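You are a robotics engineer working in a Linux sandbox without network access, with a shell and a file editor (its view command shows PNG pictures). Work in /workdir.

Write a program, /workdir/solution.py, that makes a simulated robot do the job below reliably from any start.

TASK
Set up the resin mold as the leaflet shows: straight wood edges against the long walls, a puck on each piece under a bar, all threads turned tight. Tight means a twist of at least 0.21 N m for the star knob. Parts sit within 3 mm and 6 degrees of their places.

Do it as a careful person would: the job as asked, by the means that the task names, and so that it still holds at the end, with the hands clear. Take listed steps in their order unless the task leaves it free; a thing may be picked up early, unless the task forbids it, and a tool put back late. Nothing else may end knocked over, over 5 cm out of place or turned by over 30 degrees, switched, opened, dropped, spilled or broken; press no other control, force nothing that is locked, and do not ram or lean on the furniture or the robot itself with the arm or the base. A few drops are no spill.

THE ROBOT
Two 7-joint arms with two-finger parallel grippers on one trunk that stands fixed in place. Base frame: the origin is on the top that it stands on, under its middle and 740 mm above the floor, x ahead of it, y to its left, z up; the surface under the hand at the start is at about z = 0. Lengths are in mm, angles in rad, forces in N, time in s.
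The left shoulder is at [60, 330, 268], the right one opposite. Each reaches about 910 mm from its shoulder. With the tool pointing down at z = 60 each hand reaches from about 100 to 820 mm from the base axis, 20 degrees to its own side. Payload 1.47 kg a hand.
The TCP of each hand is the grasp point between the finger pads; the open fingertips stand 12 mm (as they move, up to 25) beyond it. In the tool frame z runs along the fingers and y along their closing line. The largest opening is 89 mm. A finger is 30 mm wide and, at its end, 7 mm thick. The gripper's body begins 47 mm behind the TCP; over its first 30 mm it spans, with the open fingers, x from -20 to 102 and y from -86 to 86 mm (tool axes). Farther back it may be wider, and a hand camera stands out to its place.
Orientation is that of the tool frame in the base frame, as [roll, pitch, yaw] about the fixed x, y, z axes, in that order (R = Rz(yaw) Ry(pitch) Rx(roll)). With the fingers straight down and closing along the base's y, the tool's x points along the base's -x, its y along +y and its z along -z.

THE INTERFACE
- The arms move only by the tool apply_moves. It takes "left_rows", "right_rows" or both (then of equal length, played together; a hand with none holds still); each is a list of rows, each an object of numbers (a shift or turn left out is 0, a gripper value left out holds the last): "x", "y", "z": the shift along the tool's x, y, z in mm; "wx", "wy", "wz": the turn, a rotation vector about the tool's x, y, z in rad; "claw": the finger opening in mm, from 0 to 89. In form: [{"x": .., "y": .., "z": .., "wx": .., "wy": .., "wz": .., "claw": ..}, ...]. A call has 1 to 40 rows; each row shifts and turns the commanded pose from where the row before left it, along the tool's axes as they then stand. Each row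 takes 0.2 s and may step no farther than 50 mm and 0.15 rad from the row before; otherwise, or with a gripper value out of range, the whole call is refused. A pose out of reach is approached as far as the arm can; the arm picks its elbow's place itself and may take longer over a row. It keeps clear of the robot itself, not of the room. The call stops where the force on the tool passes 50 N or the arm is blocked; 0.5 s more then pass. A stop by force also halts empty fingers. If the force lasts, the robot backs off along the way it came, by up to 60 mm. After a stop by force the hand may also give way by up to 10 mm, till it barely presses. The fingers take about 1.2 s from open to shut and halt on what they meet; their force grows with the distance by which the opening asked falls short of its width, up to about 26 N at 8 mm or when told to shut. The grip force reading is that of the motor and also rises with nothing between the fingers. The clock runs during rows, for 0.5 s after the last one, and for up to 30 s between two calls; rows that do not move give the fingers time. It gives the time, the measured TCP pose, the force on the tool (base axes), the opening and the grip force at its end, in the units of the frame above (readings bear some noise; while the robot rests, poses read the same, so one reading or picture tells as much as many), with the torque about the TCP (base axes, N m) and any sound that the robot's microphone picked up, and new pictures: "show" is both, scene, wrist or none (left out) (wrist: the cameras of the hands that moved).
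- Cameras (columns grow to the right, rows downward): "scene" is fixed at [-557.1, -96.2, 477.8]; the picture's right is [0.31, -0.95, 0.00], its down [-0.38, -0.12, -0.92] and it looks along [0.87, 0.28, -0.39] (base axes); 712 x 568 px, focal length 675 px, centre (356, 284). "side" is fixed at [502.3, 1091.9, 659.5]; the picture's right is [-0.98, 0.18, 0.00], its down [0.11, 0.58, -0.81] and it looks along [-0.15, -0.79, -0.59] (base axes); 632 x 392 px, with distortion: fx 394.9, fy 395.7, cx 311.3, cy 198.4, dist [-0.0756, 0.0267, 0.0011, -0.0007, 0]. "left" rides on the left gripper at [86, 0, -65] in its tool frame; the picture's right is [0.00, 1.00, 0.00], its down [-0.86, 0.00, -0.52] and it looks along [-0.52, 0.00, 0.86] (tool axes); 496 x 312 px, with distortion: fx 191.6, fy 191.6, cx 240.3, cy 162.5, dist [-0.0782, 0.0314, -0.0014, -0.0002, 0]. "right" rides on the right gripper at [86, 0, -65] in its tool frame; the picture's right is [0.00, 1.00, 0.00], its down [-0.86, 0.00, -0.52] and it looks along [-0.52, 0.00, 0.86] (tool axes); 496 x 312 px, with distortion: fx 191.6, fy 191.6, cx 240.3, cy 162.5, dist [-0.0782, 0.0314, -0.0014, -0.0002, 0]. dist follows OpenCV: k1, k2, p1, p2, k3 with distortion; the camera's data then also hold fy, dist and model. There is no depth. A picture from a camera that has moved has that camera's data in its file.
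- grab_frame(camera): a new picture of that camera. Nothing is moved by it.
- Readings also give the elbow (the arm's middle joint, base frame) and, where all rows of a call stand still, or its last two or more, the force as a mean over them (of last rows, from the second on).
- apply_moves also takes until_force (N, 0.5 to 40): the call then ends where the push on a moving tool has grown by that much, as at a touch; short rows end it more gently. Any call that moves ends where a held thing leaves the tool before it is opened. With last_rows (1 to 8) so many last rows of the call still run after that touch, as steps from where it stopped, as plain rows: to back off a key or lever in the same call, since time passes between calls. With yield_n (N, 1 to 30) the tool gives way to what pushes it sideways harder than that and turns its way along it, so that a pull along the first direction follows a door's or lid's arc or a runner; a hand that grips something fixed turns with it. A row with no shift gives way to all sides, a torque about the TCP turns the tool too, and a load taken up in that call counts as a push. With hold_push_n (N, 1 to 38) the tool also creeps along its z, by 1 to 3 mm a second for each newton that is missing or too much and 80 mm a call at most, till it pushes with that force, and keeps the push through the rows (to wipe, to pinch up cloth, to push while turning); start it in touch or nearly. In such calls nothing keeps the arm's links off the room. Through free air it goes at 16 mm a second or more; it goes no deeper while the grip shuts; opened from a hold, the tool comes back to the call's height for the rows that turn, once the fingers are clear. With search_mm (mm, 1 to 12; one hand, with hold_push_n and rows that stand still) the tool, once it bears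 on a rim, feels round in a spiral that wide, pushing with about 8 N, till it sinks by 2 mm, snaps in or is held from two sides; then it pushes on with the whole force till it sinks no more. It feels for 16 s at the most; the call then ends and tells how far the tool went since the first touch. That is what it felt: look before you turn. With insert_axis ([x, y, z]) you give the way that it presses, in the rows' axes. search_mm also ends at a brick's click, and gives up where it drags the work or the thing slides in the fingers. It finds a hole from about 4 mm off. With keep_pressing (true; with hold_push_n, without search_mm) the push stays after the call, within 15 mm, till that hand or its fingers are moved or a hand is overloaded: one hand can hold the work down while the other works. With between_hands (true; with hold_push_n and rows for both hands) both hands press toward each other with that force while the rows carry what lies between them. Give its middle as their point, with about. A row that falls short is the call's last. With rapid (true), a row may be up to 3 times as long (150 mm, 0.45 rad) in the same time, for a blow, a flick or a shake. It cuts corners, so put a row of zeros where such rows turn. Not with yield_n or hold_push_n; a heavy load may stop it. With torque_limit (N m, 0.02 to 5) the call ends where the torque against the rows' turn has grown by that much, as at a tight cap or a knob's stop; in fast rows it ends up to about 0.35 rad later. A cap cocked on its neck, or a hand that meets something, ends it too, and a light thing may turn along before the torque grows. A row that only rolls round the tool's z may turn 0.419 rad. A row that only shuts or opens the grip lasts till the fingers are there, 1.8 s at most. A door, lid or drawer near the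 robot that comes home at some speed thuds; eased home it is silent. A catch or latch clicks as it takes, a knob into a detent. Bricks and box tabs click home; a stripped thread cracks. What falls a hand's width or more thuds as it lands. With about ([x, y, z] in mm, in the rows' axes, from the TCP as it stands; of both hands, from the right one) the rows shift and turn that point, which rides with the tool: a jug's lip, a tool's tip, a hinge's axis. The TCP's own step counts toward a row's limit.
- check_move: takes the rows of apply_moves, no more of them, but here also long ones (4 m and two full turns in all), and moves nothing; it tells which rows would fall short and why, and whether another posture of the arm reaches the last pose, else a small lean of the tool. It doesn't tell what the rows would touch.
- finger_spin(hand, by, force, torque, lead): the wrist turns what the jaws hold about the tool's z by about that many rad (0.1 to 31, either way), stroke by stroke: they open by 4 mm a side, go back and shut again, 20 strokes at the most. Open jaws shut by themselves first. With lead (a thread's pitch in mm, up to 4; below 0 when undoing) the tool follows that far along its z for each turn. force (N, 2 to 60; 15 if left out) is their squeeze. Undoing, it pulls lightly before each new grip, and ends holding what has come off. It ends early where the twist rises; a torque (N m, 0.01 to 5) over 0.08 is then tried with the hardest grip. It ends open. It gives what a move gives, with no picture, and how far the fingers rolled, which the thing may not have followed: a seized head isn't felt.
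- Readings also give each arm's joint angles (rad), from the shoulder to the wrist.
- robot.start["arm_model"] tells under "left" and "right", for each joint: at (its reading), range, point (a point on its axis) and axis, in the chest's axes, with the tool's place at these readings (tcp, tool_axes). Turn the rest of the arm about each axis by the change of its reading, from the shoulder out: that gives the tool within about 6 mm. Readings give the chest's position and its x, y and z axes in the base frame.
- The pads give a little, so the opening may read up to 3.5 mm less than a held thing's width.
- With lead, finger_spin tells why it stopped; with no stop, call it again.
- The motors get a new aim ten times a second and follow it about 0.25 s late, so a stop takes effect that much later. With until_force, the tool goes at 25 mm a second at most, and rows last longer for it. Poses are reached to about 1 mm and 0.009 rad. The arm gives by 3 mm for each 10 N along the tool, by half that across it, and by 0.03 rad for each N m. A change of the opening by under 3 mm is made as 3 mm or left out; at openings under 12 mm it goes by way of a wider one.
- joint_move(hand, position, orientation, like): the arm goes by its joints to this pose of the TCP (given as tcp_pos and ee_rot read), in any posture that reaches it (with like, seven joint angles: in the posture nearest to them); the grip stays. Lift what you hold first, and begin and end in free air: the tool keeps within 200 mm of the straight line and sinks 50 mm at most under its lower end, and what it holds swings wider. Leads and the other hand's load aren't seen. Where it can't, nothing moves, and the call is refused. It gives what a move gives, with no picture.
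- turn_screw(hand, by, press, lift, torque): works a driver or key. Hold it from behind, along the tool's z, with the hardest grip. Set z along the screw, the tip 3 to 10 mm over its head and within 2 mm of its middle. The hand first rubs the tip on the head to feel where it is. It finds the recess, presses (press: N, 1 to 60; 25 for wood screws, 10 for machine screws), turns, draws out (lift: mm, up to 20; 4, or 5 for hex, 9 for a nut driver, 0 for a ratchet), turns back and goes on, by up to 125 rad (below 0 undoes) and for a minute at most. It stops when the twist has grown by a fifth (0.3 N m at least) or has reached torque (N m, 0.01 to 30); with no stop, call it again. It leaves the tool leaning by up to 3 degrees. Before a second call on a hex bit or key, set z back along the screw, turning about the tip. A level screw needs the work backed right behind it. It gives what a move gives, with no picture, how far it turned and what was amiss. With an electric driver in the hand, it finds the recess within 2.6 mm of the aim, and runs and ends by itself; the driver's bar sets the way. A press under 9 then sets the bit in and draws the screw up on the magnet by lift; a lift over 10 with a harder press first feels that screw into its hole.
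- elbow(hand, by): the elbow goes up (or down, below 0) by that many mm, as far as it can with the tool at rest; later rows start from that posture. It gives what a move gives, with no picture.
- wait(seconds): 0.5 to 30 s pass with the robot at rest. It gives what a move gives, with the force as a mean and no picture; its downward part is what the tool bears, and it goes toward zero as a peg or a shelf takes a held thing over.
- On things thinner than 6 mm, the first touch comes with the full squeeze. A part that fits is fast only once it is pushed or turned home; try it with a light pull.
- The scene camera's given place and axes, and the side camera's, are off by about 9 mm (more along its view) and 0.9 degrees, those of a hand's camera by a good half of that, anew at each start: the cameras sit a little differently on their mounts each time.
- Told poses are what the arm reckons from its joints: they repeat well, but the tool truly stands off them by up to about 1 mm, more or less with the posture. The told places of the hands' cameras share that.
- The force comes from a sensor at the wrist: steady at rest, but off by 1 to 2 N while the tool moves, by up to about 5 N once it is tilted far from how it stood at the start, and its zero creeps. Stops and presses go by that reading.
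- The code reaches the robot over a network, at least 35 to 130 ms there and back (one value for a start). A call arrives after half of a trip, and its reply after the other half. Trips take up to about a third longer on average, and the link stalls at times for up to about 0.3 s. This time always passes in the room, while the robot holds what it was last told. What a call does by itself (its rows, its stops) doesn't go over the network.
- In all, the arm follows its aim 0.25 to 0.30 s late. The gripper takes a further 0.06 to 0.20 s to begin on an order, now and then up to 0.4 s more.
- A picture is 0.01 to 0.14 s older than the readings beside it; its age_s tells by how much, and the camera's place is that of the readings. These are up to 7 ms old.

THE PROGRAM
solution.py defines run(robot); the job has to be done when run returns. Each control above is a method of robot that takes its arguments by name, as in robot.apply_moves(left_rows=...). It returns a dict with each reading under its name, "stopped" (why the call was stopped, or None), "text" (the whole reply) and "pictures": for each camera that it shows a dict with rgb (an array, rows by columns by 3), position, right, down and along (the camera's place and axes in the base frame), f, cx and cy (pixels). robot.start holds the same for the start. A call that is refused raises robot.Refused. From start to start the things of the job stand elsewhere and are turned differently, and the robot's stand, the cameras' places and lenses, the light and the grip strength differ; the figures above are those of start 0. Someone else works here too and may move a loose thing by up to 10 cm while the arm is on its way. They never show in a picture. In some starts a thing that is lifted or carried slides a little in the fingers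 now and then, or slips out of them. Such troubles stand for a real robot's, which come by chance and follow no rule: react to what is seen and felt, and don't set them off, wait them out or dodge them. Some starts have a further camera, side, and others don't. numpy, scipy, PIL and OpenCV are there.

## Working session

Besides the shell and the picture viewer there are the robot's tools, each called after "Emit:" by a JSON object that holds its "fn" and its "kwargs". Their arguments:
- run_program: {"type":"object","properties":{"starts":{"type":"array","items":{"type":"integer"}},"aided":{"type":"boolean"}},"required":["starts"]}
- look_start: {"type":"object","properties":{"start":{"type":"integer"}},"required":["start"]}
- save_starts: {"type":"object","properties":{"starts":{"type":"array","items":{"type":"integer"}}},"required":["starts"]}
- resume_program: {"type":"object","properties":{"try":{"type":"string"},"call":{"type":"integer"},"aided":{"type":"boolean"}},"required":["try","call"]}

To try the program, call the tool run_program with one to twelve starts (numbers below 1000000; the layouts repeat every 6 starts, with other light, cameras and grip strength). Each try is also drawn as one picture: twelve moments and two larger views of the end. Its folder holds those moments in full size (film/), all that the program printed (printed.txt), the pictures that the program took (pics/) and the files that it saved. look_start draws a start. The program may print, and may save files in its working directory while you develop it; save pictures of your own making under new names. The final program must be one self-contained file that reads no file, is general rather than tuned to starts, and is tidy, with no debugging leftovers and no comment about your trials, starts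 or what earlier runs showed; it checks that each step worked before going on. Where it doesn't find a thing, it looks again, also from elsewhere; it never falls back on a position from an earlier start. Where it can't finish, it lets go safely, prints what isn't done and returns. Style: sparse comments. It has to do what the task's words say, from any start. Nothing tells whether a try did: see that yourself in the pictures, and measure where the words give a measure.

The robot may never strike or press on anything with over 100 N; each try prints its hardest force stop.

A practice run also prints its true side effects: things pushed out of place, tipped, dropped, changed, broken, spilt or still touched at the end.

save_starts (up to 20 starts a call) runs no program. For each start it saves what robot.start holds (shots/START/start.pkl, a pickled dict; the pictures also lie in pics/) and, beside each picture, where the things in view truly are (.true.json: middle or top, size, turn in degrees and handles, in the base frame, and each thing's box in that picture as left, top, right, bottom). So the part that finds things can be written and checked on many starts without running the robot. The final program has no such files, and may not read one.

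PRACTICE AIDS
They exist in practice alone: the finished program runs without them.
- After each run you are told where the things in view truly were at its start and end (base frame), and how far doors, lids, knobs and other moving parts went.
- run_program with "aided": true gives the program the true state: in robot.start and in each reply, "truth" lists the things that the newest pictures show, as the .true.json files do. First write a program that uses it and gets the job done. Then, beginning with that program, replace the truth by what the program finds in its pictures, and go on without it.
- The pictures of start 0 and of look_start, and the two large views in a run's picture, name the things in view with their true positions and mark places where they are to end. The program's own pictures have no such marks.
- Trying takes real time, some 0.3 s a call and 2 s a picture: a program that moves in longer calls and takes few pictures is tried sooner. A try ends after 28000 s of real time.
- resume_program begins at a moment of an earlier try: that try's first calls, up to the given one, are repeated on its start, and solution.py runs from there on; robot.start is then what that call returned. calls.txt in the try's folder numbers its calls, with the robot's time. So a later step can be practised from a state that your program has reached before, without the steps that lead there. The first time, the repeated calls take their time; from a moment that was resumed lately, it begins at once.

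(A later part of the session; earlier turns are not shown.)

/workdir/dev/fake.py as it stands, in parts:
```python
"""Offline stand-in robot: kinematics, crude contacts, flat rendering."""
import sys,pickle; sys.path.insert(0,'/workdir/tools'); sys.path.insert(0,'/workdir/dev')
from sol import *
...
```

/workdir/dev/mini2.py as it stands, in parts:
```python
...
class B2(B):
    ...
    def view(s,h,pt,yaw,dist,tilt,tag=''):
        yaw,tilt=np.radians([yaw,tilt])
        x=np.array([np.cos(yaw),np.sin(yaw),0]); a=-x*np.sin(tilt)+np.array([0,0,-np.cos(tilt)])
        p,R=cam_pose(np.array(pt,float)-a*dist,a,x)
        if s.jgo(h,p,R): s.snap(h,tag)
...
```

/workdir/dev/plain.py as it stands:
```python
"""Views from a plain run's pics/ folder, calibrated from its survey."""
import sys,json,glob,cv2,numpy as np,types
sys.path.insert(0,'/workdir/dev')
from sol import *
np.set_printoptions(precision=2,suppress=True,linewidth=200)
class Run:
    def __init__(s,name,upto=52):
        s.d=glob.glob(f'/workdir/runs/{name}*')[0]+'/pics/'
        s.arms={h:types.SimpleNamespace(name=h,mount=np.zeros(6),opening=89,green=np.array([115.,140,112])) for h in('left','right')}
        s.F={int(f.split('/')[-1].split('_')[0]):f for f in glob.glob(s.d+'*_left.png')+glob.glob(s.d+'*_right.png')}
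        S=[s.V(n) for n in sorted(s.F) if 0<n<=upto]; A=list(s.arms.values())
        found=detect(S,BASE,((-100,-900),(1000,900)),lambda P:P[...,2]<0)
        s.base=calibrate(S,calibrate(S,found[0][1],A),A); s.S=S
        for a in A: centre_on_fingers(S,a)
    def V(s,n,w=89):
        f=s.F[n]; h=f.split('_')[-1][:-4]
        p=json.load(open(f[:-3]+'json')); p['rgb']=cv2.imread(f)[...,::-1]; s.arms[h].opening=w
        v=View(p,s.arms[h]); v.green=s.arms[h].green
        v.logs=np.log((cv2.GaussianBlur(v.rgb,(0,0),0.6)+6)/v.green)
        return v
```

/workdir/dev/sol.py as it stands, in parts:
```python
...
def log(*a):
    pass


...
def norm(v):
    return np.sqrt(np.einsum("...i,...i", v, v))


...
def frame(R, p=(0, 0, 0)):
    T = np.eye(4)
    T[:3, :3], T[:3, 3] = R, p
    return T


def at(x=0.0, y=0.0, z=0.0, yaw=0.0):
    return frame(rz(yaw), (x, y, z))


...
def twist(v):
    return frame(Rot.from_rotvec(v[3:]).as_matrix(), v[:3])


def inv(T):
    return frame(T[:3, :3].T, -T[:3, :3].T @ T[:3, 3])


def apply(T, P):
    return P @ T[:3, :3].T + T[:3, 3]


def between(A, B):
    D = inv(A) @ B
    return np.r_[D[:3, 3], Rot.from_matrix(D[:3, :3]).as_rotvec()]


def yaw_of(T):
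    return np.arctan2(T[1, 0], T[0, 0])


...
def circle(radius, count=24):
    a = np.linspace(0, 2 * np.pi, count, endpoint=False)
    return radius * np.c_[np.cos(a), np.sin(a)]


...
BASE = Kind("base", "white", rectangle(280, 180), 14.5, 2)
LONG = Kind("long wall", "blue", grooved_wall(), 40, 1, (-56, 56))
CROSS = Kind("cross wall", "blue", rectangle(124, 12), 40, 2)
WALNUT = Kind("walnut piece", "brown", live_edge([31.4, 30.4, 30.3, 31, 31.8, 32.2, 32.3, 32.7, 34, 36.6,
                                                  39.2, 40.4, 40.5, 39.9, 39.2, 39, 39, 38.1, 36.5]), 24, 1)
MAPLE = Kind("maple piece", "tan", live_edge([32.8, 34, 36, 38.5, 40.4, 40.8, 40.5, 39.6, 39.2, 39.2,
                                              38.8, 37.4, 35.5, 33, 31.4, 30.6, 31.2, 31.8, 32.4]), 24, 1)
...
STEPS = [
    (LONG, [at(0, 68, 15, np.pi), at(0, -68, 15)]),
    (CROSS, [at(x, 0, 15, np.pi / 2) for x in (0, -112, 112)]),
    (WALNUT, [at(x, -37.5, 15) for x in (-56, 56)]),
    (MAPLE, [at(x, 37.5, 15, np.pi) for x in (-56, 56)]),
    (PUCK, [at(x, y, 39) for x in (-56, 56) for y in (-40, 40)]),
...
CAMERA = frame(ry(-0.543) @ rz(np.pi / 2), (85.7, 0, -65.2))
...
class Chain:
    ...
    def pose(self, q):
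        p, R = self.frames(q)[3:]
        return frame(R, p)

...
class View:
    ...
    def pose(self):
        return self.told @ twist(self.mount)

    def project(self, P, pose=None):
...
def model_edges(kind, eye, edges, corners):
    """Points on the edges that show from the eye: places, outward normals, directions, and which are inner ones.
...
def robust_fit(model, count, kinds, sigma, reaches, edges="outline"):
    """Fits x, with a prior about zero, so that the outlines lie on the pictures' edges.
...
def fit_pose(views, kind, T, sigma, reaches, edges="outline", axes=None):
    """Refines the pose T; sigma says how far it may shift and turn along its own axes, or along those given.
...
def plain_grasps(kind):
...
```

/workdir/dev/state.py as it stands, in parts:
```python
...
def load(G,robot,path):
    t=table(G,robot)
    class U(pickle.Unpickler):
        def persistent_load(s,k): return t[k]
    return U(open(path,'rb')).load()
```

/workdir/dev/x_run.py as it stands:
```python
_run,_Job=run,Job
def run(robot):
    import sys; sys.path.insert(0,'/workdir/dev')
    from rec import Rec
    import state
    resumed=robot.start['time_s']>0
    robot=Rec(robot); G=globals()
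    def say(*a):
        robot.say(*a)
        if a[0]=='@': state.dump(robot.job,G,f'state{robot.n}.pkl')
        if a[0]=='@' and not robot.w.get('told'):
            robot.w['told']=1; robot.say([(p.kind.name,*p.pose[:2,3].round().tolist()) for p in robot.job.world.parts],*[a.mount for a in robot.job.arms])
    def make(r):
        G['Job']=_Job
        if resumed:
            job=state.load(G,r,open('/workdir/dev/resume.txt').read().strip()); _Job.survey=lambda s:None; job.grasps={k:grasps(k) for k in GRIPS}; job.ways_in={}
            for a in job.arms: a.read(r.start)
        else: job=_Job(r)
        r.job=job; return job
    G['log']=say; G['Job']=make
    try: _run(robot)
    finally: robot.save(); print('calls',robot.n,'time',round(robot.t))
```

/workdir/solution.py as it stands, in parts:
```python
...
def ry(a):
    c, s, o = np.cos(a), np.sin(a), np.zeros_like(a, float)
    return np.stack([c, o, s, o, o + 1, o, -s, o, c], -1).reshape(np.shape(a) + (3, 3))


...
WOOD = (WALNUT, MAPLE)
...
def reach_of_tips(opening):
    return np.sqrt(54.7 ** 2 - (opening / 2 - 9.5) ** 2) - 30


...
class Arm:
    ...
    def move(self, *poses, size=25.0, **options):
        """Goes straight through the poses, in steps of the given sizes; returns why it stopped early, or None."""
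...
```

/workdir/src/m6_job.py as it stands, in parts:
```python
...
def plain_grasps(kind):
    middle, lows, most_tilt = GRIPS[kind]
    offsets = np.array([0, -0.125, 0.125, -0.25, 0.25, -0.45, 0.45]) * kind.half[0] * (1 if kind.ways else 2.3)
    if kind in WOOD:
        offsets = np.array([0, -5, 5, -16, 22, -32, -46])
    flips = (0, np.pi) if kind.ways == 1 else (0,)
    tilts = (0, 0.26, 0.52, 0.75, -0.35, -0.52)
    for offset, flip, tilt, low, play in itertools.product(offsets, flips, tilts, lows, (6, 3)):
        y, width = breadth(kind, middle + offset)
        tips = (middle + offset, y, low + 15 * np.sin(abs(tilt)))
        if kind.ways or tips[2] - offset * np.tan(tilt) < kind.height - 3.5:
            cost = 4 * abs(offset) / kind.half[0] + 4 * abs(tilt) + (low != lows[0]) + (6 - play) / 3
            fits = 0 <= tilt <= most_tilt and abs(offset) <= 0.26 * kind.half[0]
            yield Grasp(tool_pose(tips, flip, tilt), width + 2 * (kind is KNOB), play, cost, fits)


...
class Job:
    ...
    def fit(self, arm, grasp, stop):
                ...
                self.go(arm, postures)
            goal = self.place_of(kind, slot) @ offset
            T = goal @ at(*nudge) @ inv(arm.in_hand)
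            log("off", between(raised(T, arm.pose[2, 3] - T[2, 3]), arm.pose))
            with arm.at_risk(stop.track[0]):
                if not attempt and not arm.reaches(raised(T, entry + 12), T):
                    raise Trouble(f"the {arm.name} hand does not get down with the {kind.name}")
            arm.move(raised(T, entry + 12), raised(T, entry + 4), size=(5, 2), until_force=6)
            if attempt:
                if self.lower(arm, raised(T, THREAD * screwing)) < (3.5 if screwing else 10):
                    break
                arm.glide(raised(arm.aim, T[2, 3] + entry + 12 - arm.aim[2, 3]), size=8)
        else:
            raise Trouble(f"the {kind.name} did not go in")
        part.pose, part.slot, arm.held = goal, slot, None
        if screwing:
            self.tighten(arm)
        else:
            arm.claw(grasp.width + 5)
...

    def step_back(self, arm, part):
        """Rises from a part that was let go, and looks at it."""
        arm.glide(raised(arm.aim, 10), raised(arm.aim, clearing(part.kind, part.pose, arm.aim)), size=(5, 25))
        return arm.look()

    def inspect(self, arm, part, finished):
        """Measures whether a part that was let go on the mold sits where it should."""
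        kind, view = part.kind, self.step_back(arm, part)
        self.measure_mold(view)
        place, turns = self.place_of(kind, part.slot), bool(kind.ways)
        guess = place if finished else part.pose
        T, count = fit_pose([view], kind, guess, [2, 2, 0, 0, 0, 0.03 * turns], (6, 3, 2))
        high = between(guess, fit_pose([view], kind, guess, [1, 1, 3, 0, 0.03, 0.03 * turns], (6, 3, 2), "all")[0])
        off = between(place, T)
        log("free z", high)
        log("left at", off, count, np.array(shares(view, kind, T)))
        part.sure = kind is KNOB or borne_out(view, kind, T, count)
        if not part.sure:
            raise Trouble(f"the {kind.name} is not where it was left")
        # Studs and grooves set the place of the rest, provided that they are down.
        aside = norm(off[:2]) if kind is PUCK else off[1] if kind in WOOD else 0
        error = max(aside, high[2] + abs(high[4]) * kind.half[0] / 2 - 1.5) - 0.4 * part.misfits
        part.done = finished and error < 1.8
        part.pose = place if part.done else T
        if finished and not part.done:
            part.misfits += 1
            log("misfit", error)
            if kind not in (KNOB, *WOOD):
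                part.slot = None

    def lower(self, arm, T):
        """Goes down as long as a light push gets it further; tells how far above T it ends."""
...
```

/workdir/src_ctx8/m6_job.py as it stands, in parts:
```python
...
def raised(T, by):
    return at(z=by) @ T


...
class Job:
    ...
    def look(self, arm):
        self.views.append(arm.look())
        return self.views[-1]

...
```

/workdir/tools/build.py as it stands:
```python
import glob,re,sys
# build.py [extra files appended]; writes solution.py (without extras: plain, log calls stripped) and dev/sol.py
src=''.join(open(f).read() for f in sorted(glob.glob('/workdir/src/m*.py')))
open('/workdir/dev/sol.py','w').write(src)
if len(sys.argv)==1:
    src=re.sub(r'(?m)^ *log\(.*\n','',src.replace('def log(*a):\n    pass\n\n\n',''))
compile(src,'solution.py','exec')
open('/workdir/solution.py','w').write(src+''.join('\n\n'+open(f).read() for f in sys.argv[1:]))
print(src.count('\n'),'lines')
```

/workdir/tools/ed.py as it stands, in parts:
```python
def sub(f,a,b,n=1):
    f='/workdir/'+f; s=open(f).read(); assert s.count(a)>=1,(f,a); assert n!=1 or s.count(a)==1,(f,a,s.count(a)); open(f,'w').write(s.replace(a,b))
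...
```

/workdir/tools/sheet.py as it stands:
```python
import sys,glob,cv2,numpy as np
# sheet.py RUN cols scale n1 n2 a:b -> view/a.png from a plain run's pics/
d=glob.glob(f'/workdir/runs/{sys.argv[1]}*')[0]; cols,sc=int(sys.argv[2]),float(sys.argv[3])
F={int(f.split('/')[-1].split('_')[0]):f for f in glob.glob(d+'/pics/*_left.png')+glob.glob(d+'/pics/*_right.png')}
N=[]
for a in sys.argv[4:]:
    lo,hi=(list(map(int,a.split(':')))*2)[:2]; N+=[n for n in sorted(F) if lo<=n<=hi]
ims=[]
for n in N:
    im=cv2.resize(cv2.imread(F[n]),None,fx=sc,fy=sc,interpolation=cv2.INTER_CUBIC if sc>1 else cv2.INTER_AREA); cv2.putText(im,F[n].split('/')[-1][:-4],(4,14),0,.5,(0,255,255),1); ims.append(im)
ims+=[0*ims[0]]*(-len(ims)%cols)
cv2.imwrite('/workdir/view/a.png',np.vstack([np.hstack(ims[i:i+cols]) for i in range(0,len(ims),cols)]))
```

```bash
cd /workdir/dev && cat > t_mx.py <<'EOF'
from plain import *
R=Run(sys.argv[1])
for a in R.arms.values(): print(a.name,a.mount[:3],a.mount[3:]*1e3)
base0=at(*map(float,sys.argv[2].split(',')[:2]),0,np.radians(float(sys.argv[2].split(',')[2])))
walls=[(LONG,s) for s in STEPS[0][1]]+[(CROSS,s) for s in STEPS[1][1]]
def mold(view,base):
    def model(y):
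        T=base@twist(y[:6]); poses=[T@s@at(dx,dy,0,t) for (k,s),(dx,dy,t) in zip(walls,y[6:].reshape(-1,3))]
        return [(view,view.pose,p) for p in (T,*poses)]
    sigma=[1,1,0.5,0.001,0.001,0.01]+[0.4,0.4,0.005]*5
    x,sp,c=robust_fit(model,len(sigma),[BASE]+[k for k,_ in walls],sigma,(6,3,2),'top')
    return base@at(x[0],x[1],0,x[5]),x,sp,c
kind={'m':MAPLE,'w':WALNUT}[sys.argv[3]]
for n in map(int,sys.argv[4:]):
    v=R.V(n,39); b=base0
    b,x,sp,c=mold(v,b); b,x,sp,c=mold(v,b)
    best=None
    for g in plain_grasps(kind):
        if g.fits and g.opening-g.width>8 and abs(g.pose[2,2])>.99:
            E=v.tool@inv(g.pose); T,cnt=fit_pose([v],kind,E,[.5,.4,.3,.002,.002,.004],(3,2,2),'all')
            if not best or cnt>best[0]: best=cnt,E,T,g
    cnt,E,T,g=best
    F,c2=fit_pose([v],kind,T,[3,1,3,.01,.05,.02],(6,3,2),'all')
    print(n,'tool z %.0f'%v.tool[2,3],'base',between(base0,b)[[0,1]],'z %.2f'%x[2],'sp',sp[:2],c,'cross dy',x[6:].reshape(-1,3)[2:,1],'long dx',x[6:].reshape(-1,3)[:2,0])
    print('    grip x %.0f'%g.pose[0,3],'firm',between(E,T)*[1,1,1,1e3,1e3,1e3],cnt,'free',between(E,F)*[1,1,1,1e3,1e3,1e3],c2,'in base',(inv(b)@T)[:3,3])
EOF
OMP_NUM_THREADS=1 python t_mx.py 045_start107 379,161,-132 m 324 327 361 364 398 401 434 437 471 474 507 510
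```

```text
left [-3.19  0.48 -1.66] [-11.95   6.41   6.83]
right [ 3.94 -0.19  1.53] [-2.01 -4.17 -9.76]
324 tool z 139 base [-1.68  0.3 ] z 0.34 sp [0.35 0.32] 228 cross dy [0.19 0.   0.  ] long dx [-0.07  0.05]
    grip x 17 firm [-0.36 -0.05  0.27  0.08  0.68  0.72] 68 free [-0.53 -0.01  0.36  2.19 10.42  5.59] 75 in base [ 55.72  17.38 104.6 ]
327 tool z 94 base [-2.09  0.11] z 0.46 sp [0.29 0.3 ] 199 cross dy [0.08 0.   0.  ] long dx [-0.01  0.01]
    grip x 17 firm [-0.25 -0.03  0.25  0.1   0.63  1.3 ] 75 free [-0.71  0.05  0.07  2.36 10.61  7.58] 74 in base [56.04 18.96 59.48]
361 tool z 139 base [-2.39  0.13] z 0.31 sp [0.3  0.32] 232 cross dy [0.02 0.   0.  ] long dx [ 0.01 -0.03]
    grip x 17 firm [-0.6  -0.08  0.37  0.07  0.61  0.27] 71 free [-0.6  -0.03  0.68  0.7   8.81  3.2 ] 75 in base [ 57.56  17.37 104.89]
364 tool z 93 base [-2.37  0.25] z 0.47 sp [0.28 0.3 ] 201 cross dy [0.16 0.   0.  ] long dx [-0.18 -0.04]
    grip x 17 firm [-0.41 -0.04  0.32  0.04  0.62  0.38] 67 free [-0.6  -0.    0.54  1.36  8.43  4.06] 70 in base [56.08 17.71 58.48]
398 tool z 139 base [-3.02  0.22] z 0.25 sp [0.28 0.31] 238 cross dy [0.2 0.  0. ] long dx [-0.11  0.04]
    grip x 17 firm [-0.1  -0.05  0.13  0.16  0.4   1.13] 74 free [-0.05  0.01  0.26  2.62  3.86  4.16] 75 in base [ 57.1   17.02 104.48]
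401 tool z 94 base [-2.9   0.14] z 0.40 sp [0.26 0.3 ] 212 cross dy [0.3 0.  0. ] long dx [-0.05  0.21]
    grip x 17 firm [-0.02 -0.08  0.09  0.18  0.48  0.92] 80 free [-0.13  0.    0.06  2.79  4.66  3.84] 81 in base [55.94 18.49 59.4 ]
434 tool z 139 base [-2.9   0.13] z 0.40 sp [0.3  0.31] 234 cross dy [0.07 0.   0.  ] long dx [-0.02 -0.01]
    grip x 17 firm [-0.63 -0.03  0.35  0.09  0.48  0.3 ] 74 free [-0.64 -0.04  0.6   0.93  6.37  1.86] 76 in base [ 57.07  17.17 104.94]
437 tool z 94 base [-2.82  0.14] z 0.53 sp [0.31 0.3 ] 196 cross dy [0.18 0.   0.  ] long dx [-0.09  0.03]
    grip x 17 firm [-0.57 -0.09  0.32  0.11  0.53 -0.02] 78 free [-0.86 -0.02  0.28  2.5   7.96  2.63] 76 in base [55.62 18.73 59.66]
471 tool z 139 base [-3.17  0.23] z 0.29 sp [0.28 0.31] 243 cross dy [0.23 0.   0.  ] long dx [-0.12  0.07]
    grip x 17 firm [-1.04  0.02  0.47 -0.04  0.16  0.34] 54 free [-0.91 -0.03  1.23  0.78  9.38  2.79] 75 in base [ 58.09  17.2  104.8 ]
474 tool z 93 base [-3.13  0.27] z 0.54 sp [0.26 0.3 ] 204 cross dy [0.24 0.   0.  ] long dx [-0.04  0.16]
    grip x 17 firm [-0.93 -0.11  0.42 -0.03  0.1   0.27] 54 free [-1.03 -0.07  0.98  1.32  9.93  2.72] 77 in base [55.2  18.12 58.9 ]
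507 tool z 139 base [-3.06  0.2 ] z 0.36 sp [0.27 0.3 ] 243 cross dy [0.22 0.   0.  ] long dx [-0.09  0.08]
    grip x 17 firm [-0.23 -0.12  0.18  0.09  0.25  0.88] 30 free [ -3.37  -0.19  -0.21   2.04 -19.82  13.87] 69 in base [ 56.94  17.27 104.81]
510 tool z 94 base [-3.26  0.03] z 0.28 sp [0.27 0.3 ] 205 cross dy [0.32 0.   0.  ] long dx [-0.05  0.23]
    grip x 17 firm [-0.22 -0.28  0.15  0.18  0.18  0.95] 34 free [ -3.46  -0.16  -0.48   2.54 -18.22  14.7 ] 70 in base [53.25 17.82 59.72]
```

```bash
cd /workdir/dev && cat >> t_mx.py <<'EOF'
    sc=8; x0,y0,w,h=150,95,180,110
    im=cv2.resize(np.uint8(np.clip(v.rgb*1.5,0,255))[y0:y0+h,x0:x0+w,::-1],None,fx=sc,fy=sc,interpolation=cv2.INTER_CUBIC)
    bb=b@at(z=x[2])
    for k,P,col in [(kind,T,(0,0,255))]+[(k,bb@s@at(dx,dy,0,t),(0,255,255)) for (k,s),(dx,dy,t) in zip(walls,x[6:].reshape(-1,3))]:
        M=list(model_edges(k,apply(inv(P),v.pose[:3,3]),'all',False))[0]
        for u in v.project(apply(P,M)): cv2.circle(im,tuple(np.int32((u-[x0,y0]+.5)*sc)),2,col,-1)
    cv2.imwrite('/workdir/view/a.png',im)
EOF
OMP_NUM_THREADS=1 python t_mx.py 045_start107 379,161,-132 m 401
```

```text
left [-3.19  0.48 -1.66] [-11.95   6.41   6.83]
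right [ 3.94 -0.19  1.53] [-2.01 -4.17 -9.76]
401 tool z 94 base [-2.9   0.14] z 0.40 sp [0.26 0.3 ] 212 cross dy [0.3 0.  0. ] long dx [-0.05  0.21]
    grip x 17 firm [-0.02 -0.08  0.09  0.18  0.48  0.92] 80 free [-0.13  0.    0.06  2.79  4.66  3.84] 81 in base [55.94 18.49 59.4 ]
```

View /workdir/view/a.png

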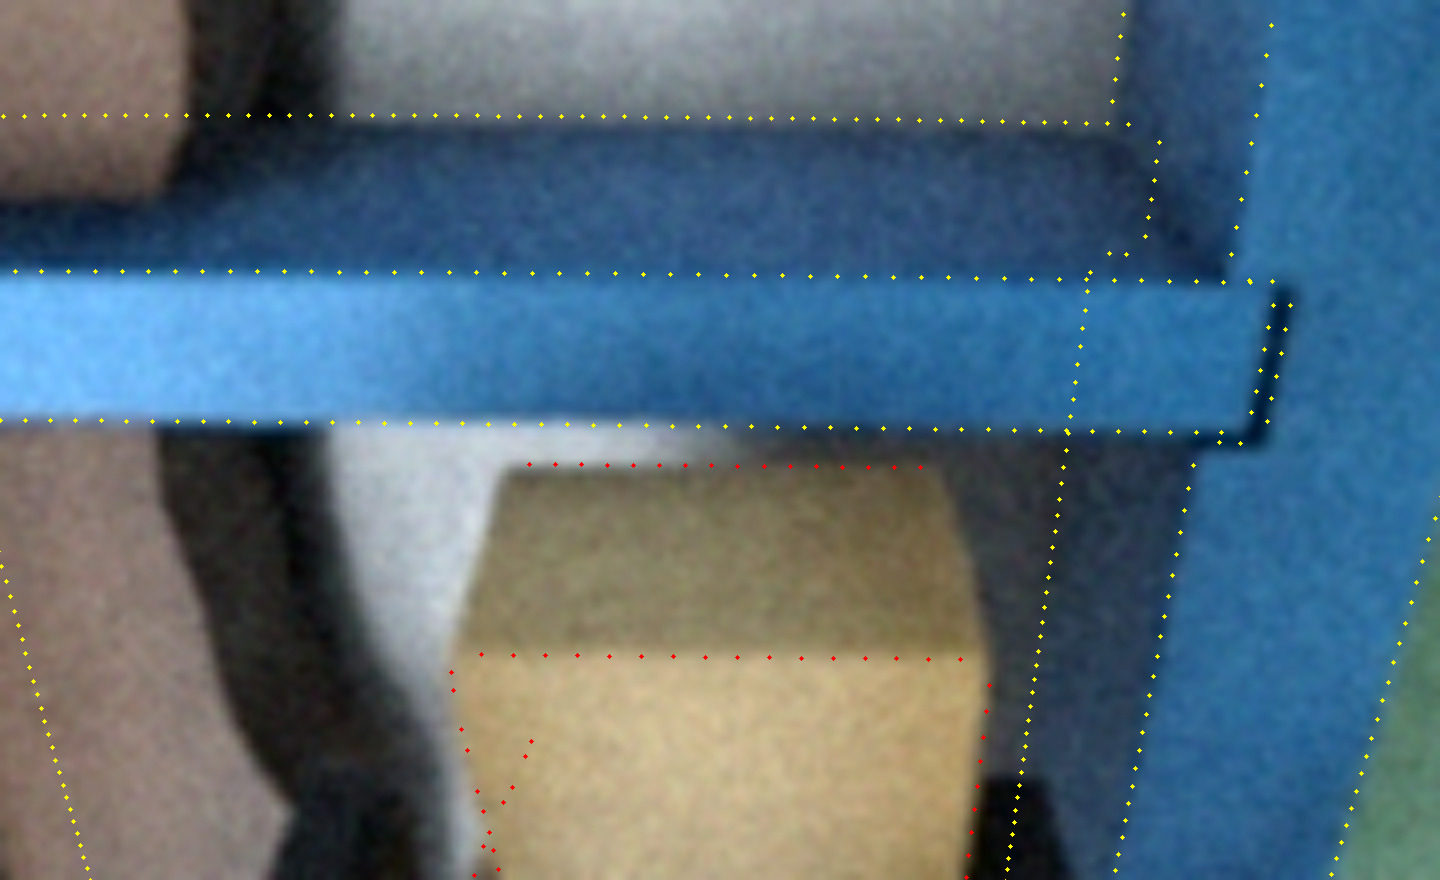

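```bash
cd /workdir/dev; cat > poses.py <<'EOF'
import json,glob,sys,numpy as np
from sol import *
d=glob.glob('/workdir/runs/'+sys.argv[1]+'*')[0]; lo,hi=map(int,sys.argv[2:4])
for f in sorted(glob.glob(d+'/pics/*_[lr]*.json')):
    n=int(f.split('/')[-1][:3]); j=json.load(open(f))
    if lo<n<hi:
        R=np.c_[j['right'],j['down'],j['along']]; T=frame(R,j['position'])@inv(CAMERA)
        print(f.split('/')[-1][:5],*T[:3,3].round().astype(int).tolist(),round(np.degrees(yaw_of(T))),end=' | ')
L=[l.split() for l in open(d+'/calls.txt')]
print(); print([(a[0],round(float(a[1])-float(b[1])),a[3]) for a,b in zip(L[1:],L) if float(a[1])-float(b[1])>14 and a[3]!='finger_spin'])
EOF
python poses.py 045_start109 240 800
```

```text
242_r 301 137 133 41 | 246_r 124 50 139 13 | 250_r 126 50 70 13 | 255_r 401 185 139 41 | 258_r 402 183 93 41 | 264_r 401 185 139 41 | 267_r 386 211 134 41 | 274_r 385 209 134 41 | 278_r 185 -23 139 -134 | 282_r 188 -23 71 -135 | 287_r 367 106 139 41 | 290_r 365 106 93 41 | 296_r 367 106 101 40 | 299_r 185 -23 140 -134 | 305_r 188 -23 141 -135 | 309_r 383 117 242 90 | 311_r 215 -38 192 150 | 314_r 190 -22 139 -134 | 318_r 191 -22 70 -133 | 323_r 365 106 139 41 | 326_r 367 107 94 41 | 332_r 367 107 101 40 | 335_r 190 -21 139 -133 | 341_r 190 -21 140 -134 | 345_r 384 117 241 90 | 347_r 217 -36 191 150 | 349_r 193 -19 139 -133 | 354_r 194 -20 71 -132 | 359_r 364 107 139 41 | 362_r 368 106 92 40 | 368_r 368 107 101 40 | 372_r 192 -19 139 -133 | 378_r 193 -19 140 -133 | 382_r 384 117 241 90 | 384_r 220 -34 191 150 | 386_r 195 -16 139 -131 | 390_r 197 -18 72 -131 | 396_r 364 107 140 41 | 399_r 367 106 92 40 | 405_r 368 107 100 40 | 408_r 196 -17 139 -132 | 414_r 196 -16 139 -132 | 419_r 384 117 241 90 | 421_r 223 -30 191 150 | 423_r 199 -13 139 50 | 427_r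 198 -13 71 50 | 433_r 364 106 140 -139 | 436_r 367 104 91 -139 | 442_r 365 105 140 -139 | 446_r 381 79 133 41 | 453_r 382 80 134 41 | 456_r 382 82 133 41 | 464_r 382 80 134 41 | 467_r 382 81 133 41 | 474_r 382 80 134 41 | 477_r 383 82 133 41 | 484_r 382 80 135 41 | 487_r 383 81 133 41 | 495_r 381 81 134 41 | 498_r 382 82 134 41 | 505_r 382 81 134 41 | 508_r 65 -113 142 -131 | 512_r 67 -112 74 -131 | 519_r 439 170 142 41 | 522_r 440 169 94 40 | 528_r 437 168 142 41 | 531_r 465 154 133 41 | 538_r 466 153 134 41 | 541_r 466 156 134 41 | 549_r 466 154 134 41 | 552_r 466 156 133 41 | 559_r 466 154 135 41 | 562_r 467 155 134 41 | 569_r 466 154 134 41 | 573_r 256 -218 135 -120 | 577_r 257 -217 67 -120 | 582_r 318 136 136 131 | 585_r 318 134 91 131 | 590_r 317 134 136 131 | 596_r 382 116 241 90 | 599_r 333 108 192 120 | 604_r 381 118 241 90 | 606_r 286 -94 191 150 | 613_l 112 -190 133 -180 | 617_l 114 -189 64 -180 | 624_l 365 78 133 -49 | 627_l 367 78 88 -49 | 632_l 367 78 133 -49 | 637_l 327 -230 133 -120 | 641_l 328 -229 65 -120 | 647_l 398 211 133 -49 | 650_l 398 210 87 -49 | 656_l 398 211 134 -49 | 661_l 145 -263 135 60 | 665_l 146 -260 66 60 | 671_l 179 21 135 -120 | 677_l 179 21 135 -120 | 681_l 194 38 136 -180 | 685_l 194 38 67 -180 | 690_l 446 155 136 -49 | 693_l 447 155 91 -49 | 698_l 447 156 136 -49 | 701_l 225 -71 131 -135 | 705_l 225 -68 63 -135 | 710_l 424 181 132 -49 | 713_l 424 183 110 -49 | 718_l 424 182 132 -49 | 722_l 261 -120 132 -137 | 726_l 261 -117 62 -137 | 731_l 339 107 131 -49 | 734_l 340 108 110 -49 | 739_l 340 109 132 -49 | 742_l 350 305 135 -30 | 746_l 349 304 66 -30 | 751_l 469 130 136 -49 | 754_l 469 130 113 -49 | 777_l 469 130 134 -94 | 781_r 258 239 135 150 | 785_r 259 238 65 150 | 790_r 383 58 135 131 | 793_r 384 58 113 131 | 798_r 384 59 121 131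 | 
[('6', 32, 'joint_move'), ('8', 25, 'joint_move'), ('12', 18, 'joint_move'), ('544', 15, 'joint_move'), ('552', 17, 'joint_move'), ('559', 16, 'joint_move'), ('607', 22, 'joint_move')]
```

```bash
cd /workdir; grep -c misfit runs/03[3-9]*/log.txt runs/040*/log.txt; cd dev; for r in 045_start107 045_start108 045_start110 045_start111 045_start112 037_start102 037_start103 037_start104 037_start105 037_start106 037_start98; do echo -n "$r "; python poses.py $r 200 700 | head -1 | tr '|' '\n' | awk '$4>=132 && $4<=135 {k=int($2/12)" "int($3/12)" "$5; if(k==p)c++; else {if(c>=3)printf "%s(%s,%s)x%d ",n,x,y,c/2; c=1; n=$1;x=$2;y=$3}; p=k} END{print ""}'; done; cd ..; python tools/sheet.py 045_start109 2 1.6 446 453 464 505
```

```text
runs/033_start68/log.txt:0
runs/033_start72/log.txt:0
runs/033_start73/log.txt:0
runs/033_start85/log.txt:0
runs/038_start105/log.txt:0
runs/038_start106/log.txt:0
runs/038_start98/log.txt:1
runs/040_start104/log.txt:1
runs/040_start92/log.txt:0
runs/040_start94/log.txt:0
045_start107 560_r(462,181)x2 
045_start108 
045_start110 
045_start111 272_r(417,-74)x4 
045_start112 
037_start102 
037_start103 
037_start104 
037_start105 
037_start106 
037_start98 254_r(292,205)x3 
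```

View /workdir/view/a.png

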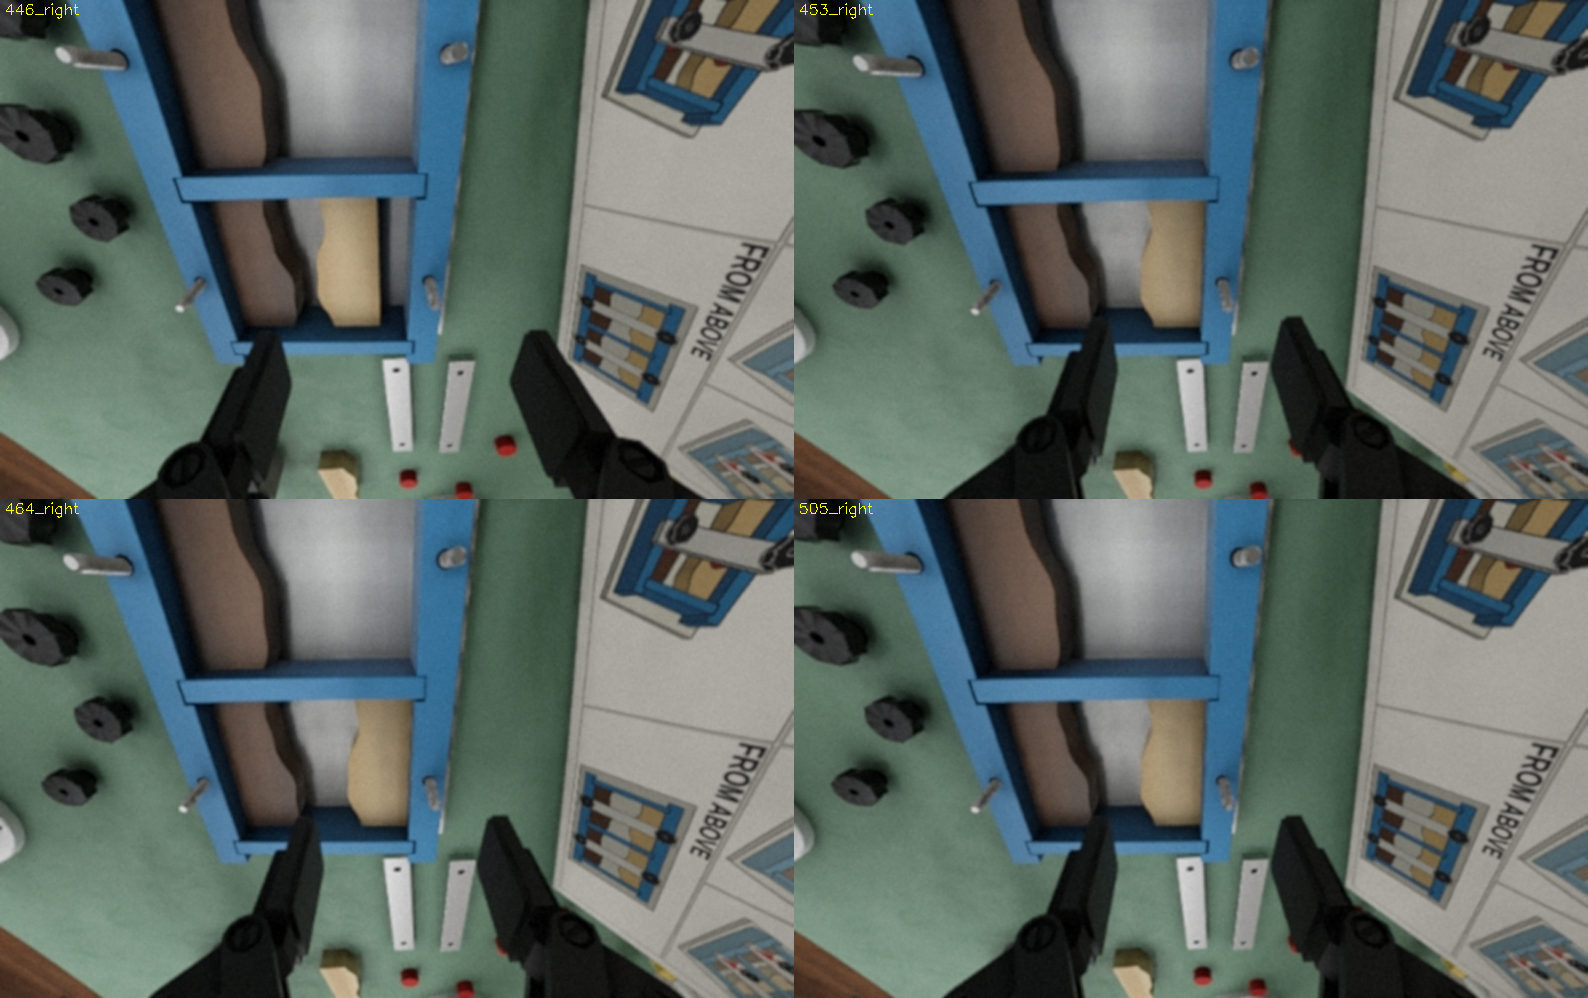

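```bash
cd /workdir/dev && python poses.py 045_start111 255 320 | head -1; cat > t_in.py <<'EOF'
from plain import *
R=Run(sys.argv[1])
base0=at(*map(float,sys.argv[2].split(',')[:2]),0,np.radians(float(sys.argv[2].split(',')[2])))
walls=[(LONG,s) for s in STEPS[0][1]]+[(CROSS,s) for s in STEPS[1][1]]
def mold(view,base):
    def model(y):
        T=base@twist(y[:6]); poses=[T@s@at(dx,dy,0,t) for (k,s),(dx,dy,t) in zip(walls,y[6:].reshape(-1,3))]
        return [(view,view.pose,p) for p in (T,*poses)]
    sigma=[1,1,0.5,0.001,0.001,0.01]+[0.4,0.4,0.005]*5
    x,sp,c=robust_fit(model,len(sigma),[BASE]+[k for k,_ in walls],sigma,(6,3,2),'top')
    return base@at(x[0],x[1],0,x[5]),x,sp,c
kind={'m':MAPLE,'w':WALNUT}[sys.argv[3]]
for n in map(int,sys.argv[4:]):
    v=R.V(n,65); b=base0
    b,x,sp,c=mold(v,b); b,x,sp,c=mold(v,b)
    place=min((b@s for s in dict(STEPS)[kind]),key=lambda T:norm(T[:2,3]-v.tool[:2,3]))
    T,count=fit_pose([v],kind,place,[2,2,0,0,0,0.03],(6,3,2))
    H,c2=fit_pose([v],kind,place,[1,1,3,0,0.03,0.03],(6,3,2),'all'); high=between(place,H)
    print(n,'z %.2f'%x[2],'off',between(place,T)*[1,1,1,1e3,1e3,1e3],count,'high',high*[1,1,1,1e3,1e3,1e3],c2,'err %.1f'%(high[2]+abs(high[4])*24.5-1.5))
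EOF
OMP_NUM_THREADS=1 python t_in.py 045_start109 382,144,-139 m 453 464 474 484 495 505 538 549 559 569;  OMP_NUM_THREADS=1 python t_in.py 045_start109 382,144,-139 w 274
```

```text
260_r 396 -94 139 140 | 263_r 394 -93 94 140 | 269_r 395 -92 140 140 | 272_r 417 -74 133 140 | 280_r 419 -74 135 140 | 283_r 418 -74 134 140 | 290_r 419 -73 134 140 | 293_r 419 -74 134 140 | 301_r 418 -73 134 140 | 304_r 418 -73 134 140 | 312_r 418 -74 134 140 | 315_r 675 -474 140 -49 | 319_r 675 -474 70 -49 | 
453 z 0.39 off [-1.55 -0.21  0.    0.    0.   -3.35] 80 high [ -0.69  -0.01   2.89  -0.   -49.53  -8.11] 98 err 2.6
464 z 0.20 off [-1.56 -0.45  0.    0.    0.    4.27] 80 high [ -0.62  -0.36   3.11  -0.   -53.17   3.3 ] 114 err 2.9
474 z 0.23 off [-1.46 -0.49  0.    0.    0.    5.42] 80 high [ -0.66  -0.4    2.96   0.   -54.58   1.44] 107 err 2.8
484 z 0.30 off [-1.6  -0.46  0.    0.    0.    6.31] 86 high [ -0.61  -0.32   3.28  -0.   -59.78   5.41] 111 err 3.2
495 z 0.29 off [-1.26 -0.41  0.    0.    0.    4.06] 79 high [ -0.56  -0.37   2.88   0.   -56.37   3.09] 100 err 2.8
505 z 0.23 off [-1.47 -0.52  0.    0.    0.    7.79] 79 high [ -0.68  -0.24   2.94  -0.   -55.63  -2.57] 97 err 2.8
538 z 0.79 off [-1.5   0.11  0.    0.    0.   -8.31] 80 high [ -0.81   0.12   2.35   0.   -49.49  -9.92] 107 err 2.1
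549 z 0.67 off [-1.46  0.16  0.    0.    0.   -3.07] 79 high [ -0.76   0.06   2.5   -0.   -55.29  -6.94] 108 err 2.4
559 z 0.34 off [-1.59  0.1   0.    0.    0.   -9.1 ] 76 high [ -0.85   0.06   2.56   0.   -52.25 -12.17] 103 err 2.3
569 z 0.58 off [-1.57  0.17  0.    0.    0.   -6.38] 80 high [ -0.76   0.12   2.54   0.   -54.33  -8.4 ] 104 err 2.4
274 z 0.53 off [ 0.3   0.65  0.    0.    0.   -4.8 ] 73 high [ 0.45  0.65  0.45  0.   22.62 -4.63] 88 err -0.5
```

```bash
cd /workdir && cat > /tmp/e.py <<'EOF'
import sys; sys.path.insert(0,'/workdir/tools')
from ed import *
J='src/m6_job.py'
sub(J,'''        error = max(aside, high[2] + abs(high[4]) * kind.half[0] / 2 - 1.5) - 0.4 * part.misfits
''','''        # Wood looks raised where a cross wall hides its end.
        proud = high[2] + abs(high[4]) * kind.half[0] / 2 - (4 if kind in WOOD else 1.5)
        error = max(aside, proud) - 0.4 * part.misfits
''')
sub(J,'''            cost = 4 * abs(offset) / kind.half[0] + 4 * abs(tilt) + (low != lows[0]) + (6 - play) / 3
''','''            cost = 4 * abs(offset) / kind.half[0] + 4 * abs(tilt) + (low != lows[0]) + (6 - play) / 3
            cost += 1.5 * (kind in WOOD and not flip)  # the camera sees the longer end from straighter above
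''')
sub(J,'''            if attempt:
                if self.lower(''','''            if attempt:
                T = self.dip(arm, T, entry) if kind in WOOD else T
                if self.lower(''')
sub(J,'''    def step_back(self, arm, part):
''','''    def dip(self, arm, T, entry):
        """Dips held wood between the cross walls, and shifts it away from an end that catches and tips up.

        Returns the tool pose to go down to.
        """
        kind, goal = arm.held.kind, T @ arm.in_hand
        for _ in range(3):
            arm.move(raised(T, entry - 5), size=1.5, until_force=5)
            view = arm.look()
            pads, expected = view.tool @ at(z=reach_of_tips(arm.opening) - 6), view.tool @ arm.in_hand
            fits = [fit_pose([view], kind, pads @ frame(ry(tip)) @ inv(pads) @ expected,
                             [0.7, 0.3, 0.7, 0, 0.04, 0.004], (6, 3, 2), "all", pads) for tip in (0, -0.1, 0.1)]
            seen = max(fits, key=lambda f: f[1])[0]
            pitch = between(expected, seen)[4]
            log("dip", np.array([pitch]), *[x for f in fits for x in (between(expected, f[0]), f[1])])
            if abs(pitch) < 0.03:
                break
            arm.in_hand, goal = inv(view.tool) @ seen, goal @ at(1.2 * np.sign(pitch))
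            T = goal @ inv(arm.in_hand)
            arm.move(raised(arm.aim, 12), raised(T, entry + 4), size=(5, 2), until_force=6)
        return T

    def step_back(self, arm, part):
''')
EOF
python /tmp/e.py; cat dev/x_wood.py; cat > dev/x_bias.py <<'EOF'
_fit,_place=Job.fit,Job.place_of
def _f(self,arm,grasp,stop):
    import itertools
    self.bias_x=0
    if arm.held.kind in WOOD:
        self.k=getattr(self,'k',-1)+1; self.bias_x=[2.0,-2.0,-2.6,1.6][self.k%4]; log('bias',self.bias_x,grasp.pose[:3,3],grasp.pose[0,0])
    try: return _fit(self,arm,grasp,stop)
    finally: self.bias_x=0
def _p(self,kind,slot): return _place(self,kind,slot)@at(getattr(self,'bias_x',0)*(kind in WOOD))
Job.fit,Job.place_of=_f,_p
EOF
python tools/build.py dev/x_run.py dev/x_wood.py dev/x_bias.py; tail -30 solution.py | head -12
```

```text
_adv,_lower=Job.advance,Job.lower
def advance(self,kind,slots):
    if kind is PUCK: raise KeyboardInterrupt
    return _adv(self,kind,slots)
def lower(self,arm,T):
    v=View(arm.rows([{}], show="wrist")["pictures"][arm.name], arm)
    T0=raised(T,v.tool[2,3]-T[2,3])
    log('before lowering: told',between(T0,v.tool),'aim',between(T0,arm.aim),'bias',arm.bias)
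    left=_lower(self,arm,T)
    log('after lowering',between(raised(T,arm.pose[2,3]-T[2,3]),arm.pose))
    return left
Job.advance,Job.lower=advance,lower
_run0=run
def run(robot):
    try: _run0(robot)
    except KeyboardInterrupt: pass
2191 lines


_adv,_lower=Job.advance,Job.lower
def advance(self,kind,slots):
    if kind is PUCK: raise KeyboardInterrupt
    return _adv(self,kind,slots)
def lower(self,arm,T):
    v=View(arm.rows([{}], show="wrist")["pictures"][arm.name], arm)
    T0=raised(T,v.tool[2,3]-T[2,3])
    log('before lowering: told',between(T0,v.tool),'aim',between(T0,arm.aim),'bias',arm.bias)
    left=_lower(self,arm,T)
    log('after lowering',between(raised(T,arm.pose[2,3]-T[2,3]),arm.pose))
```

```bash
cd /workdir && sed -i "s/    if arm.held.kind in WOOD:/    import os\n    if arm.held.kind in WOOD and os.getcwd()[-3:] in ('108','111'):/" dev/x_bias.py && python tools/build.py dev/x_run.py dev/x_wood.py dev/x_bias.py
```

```text
2191 lines
```

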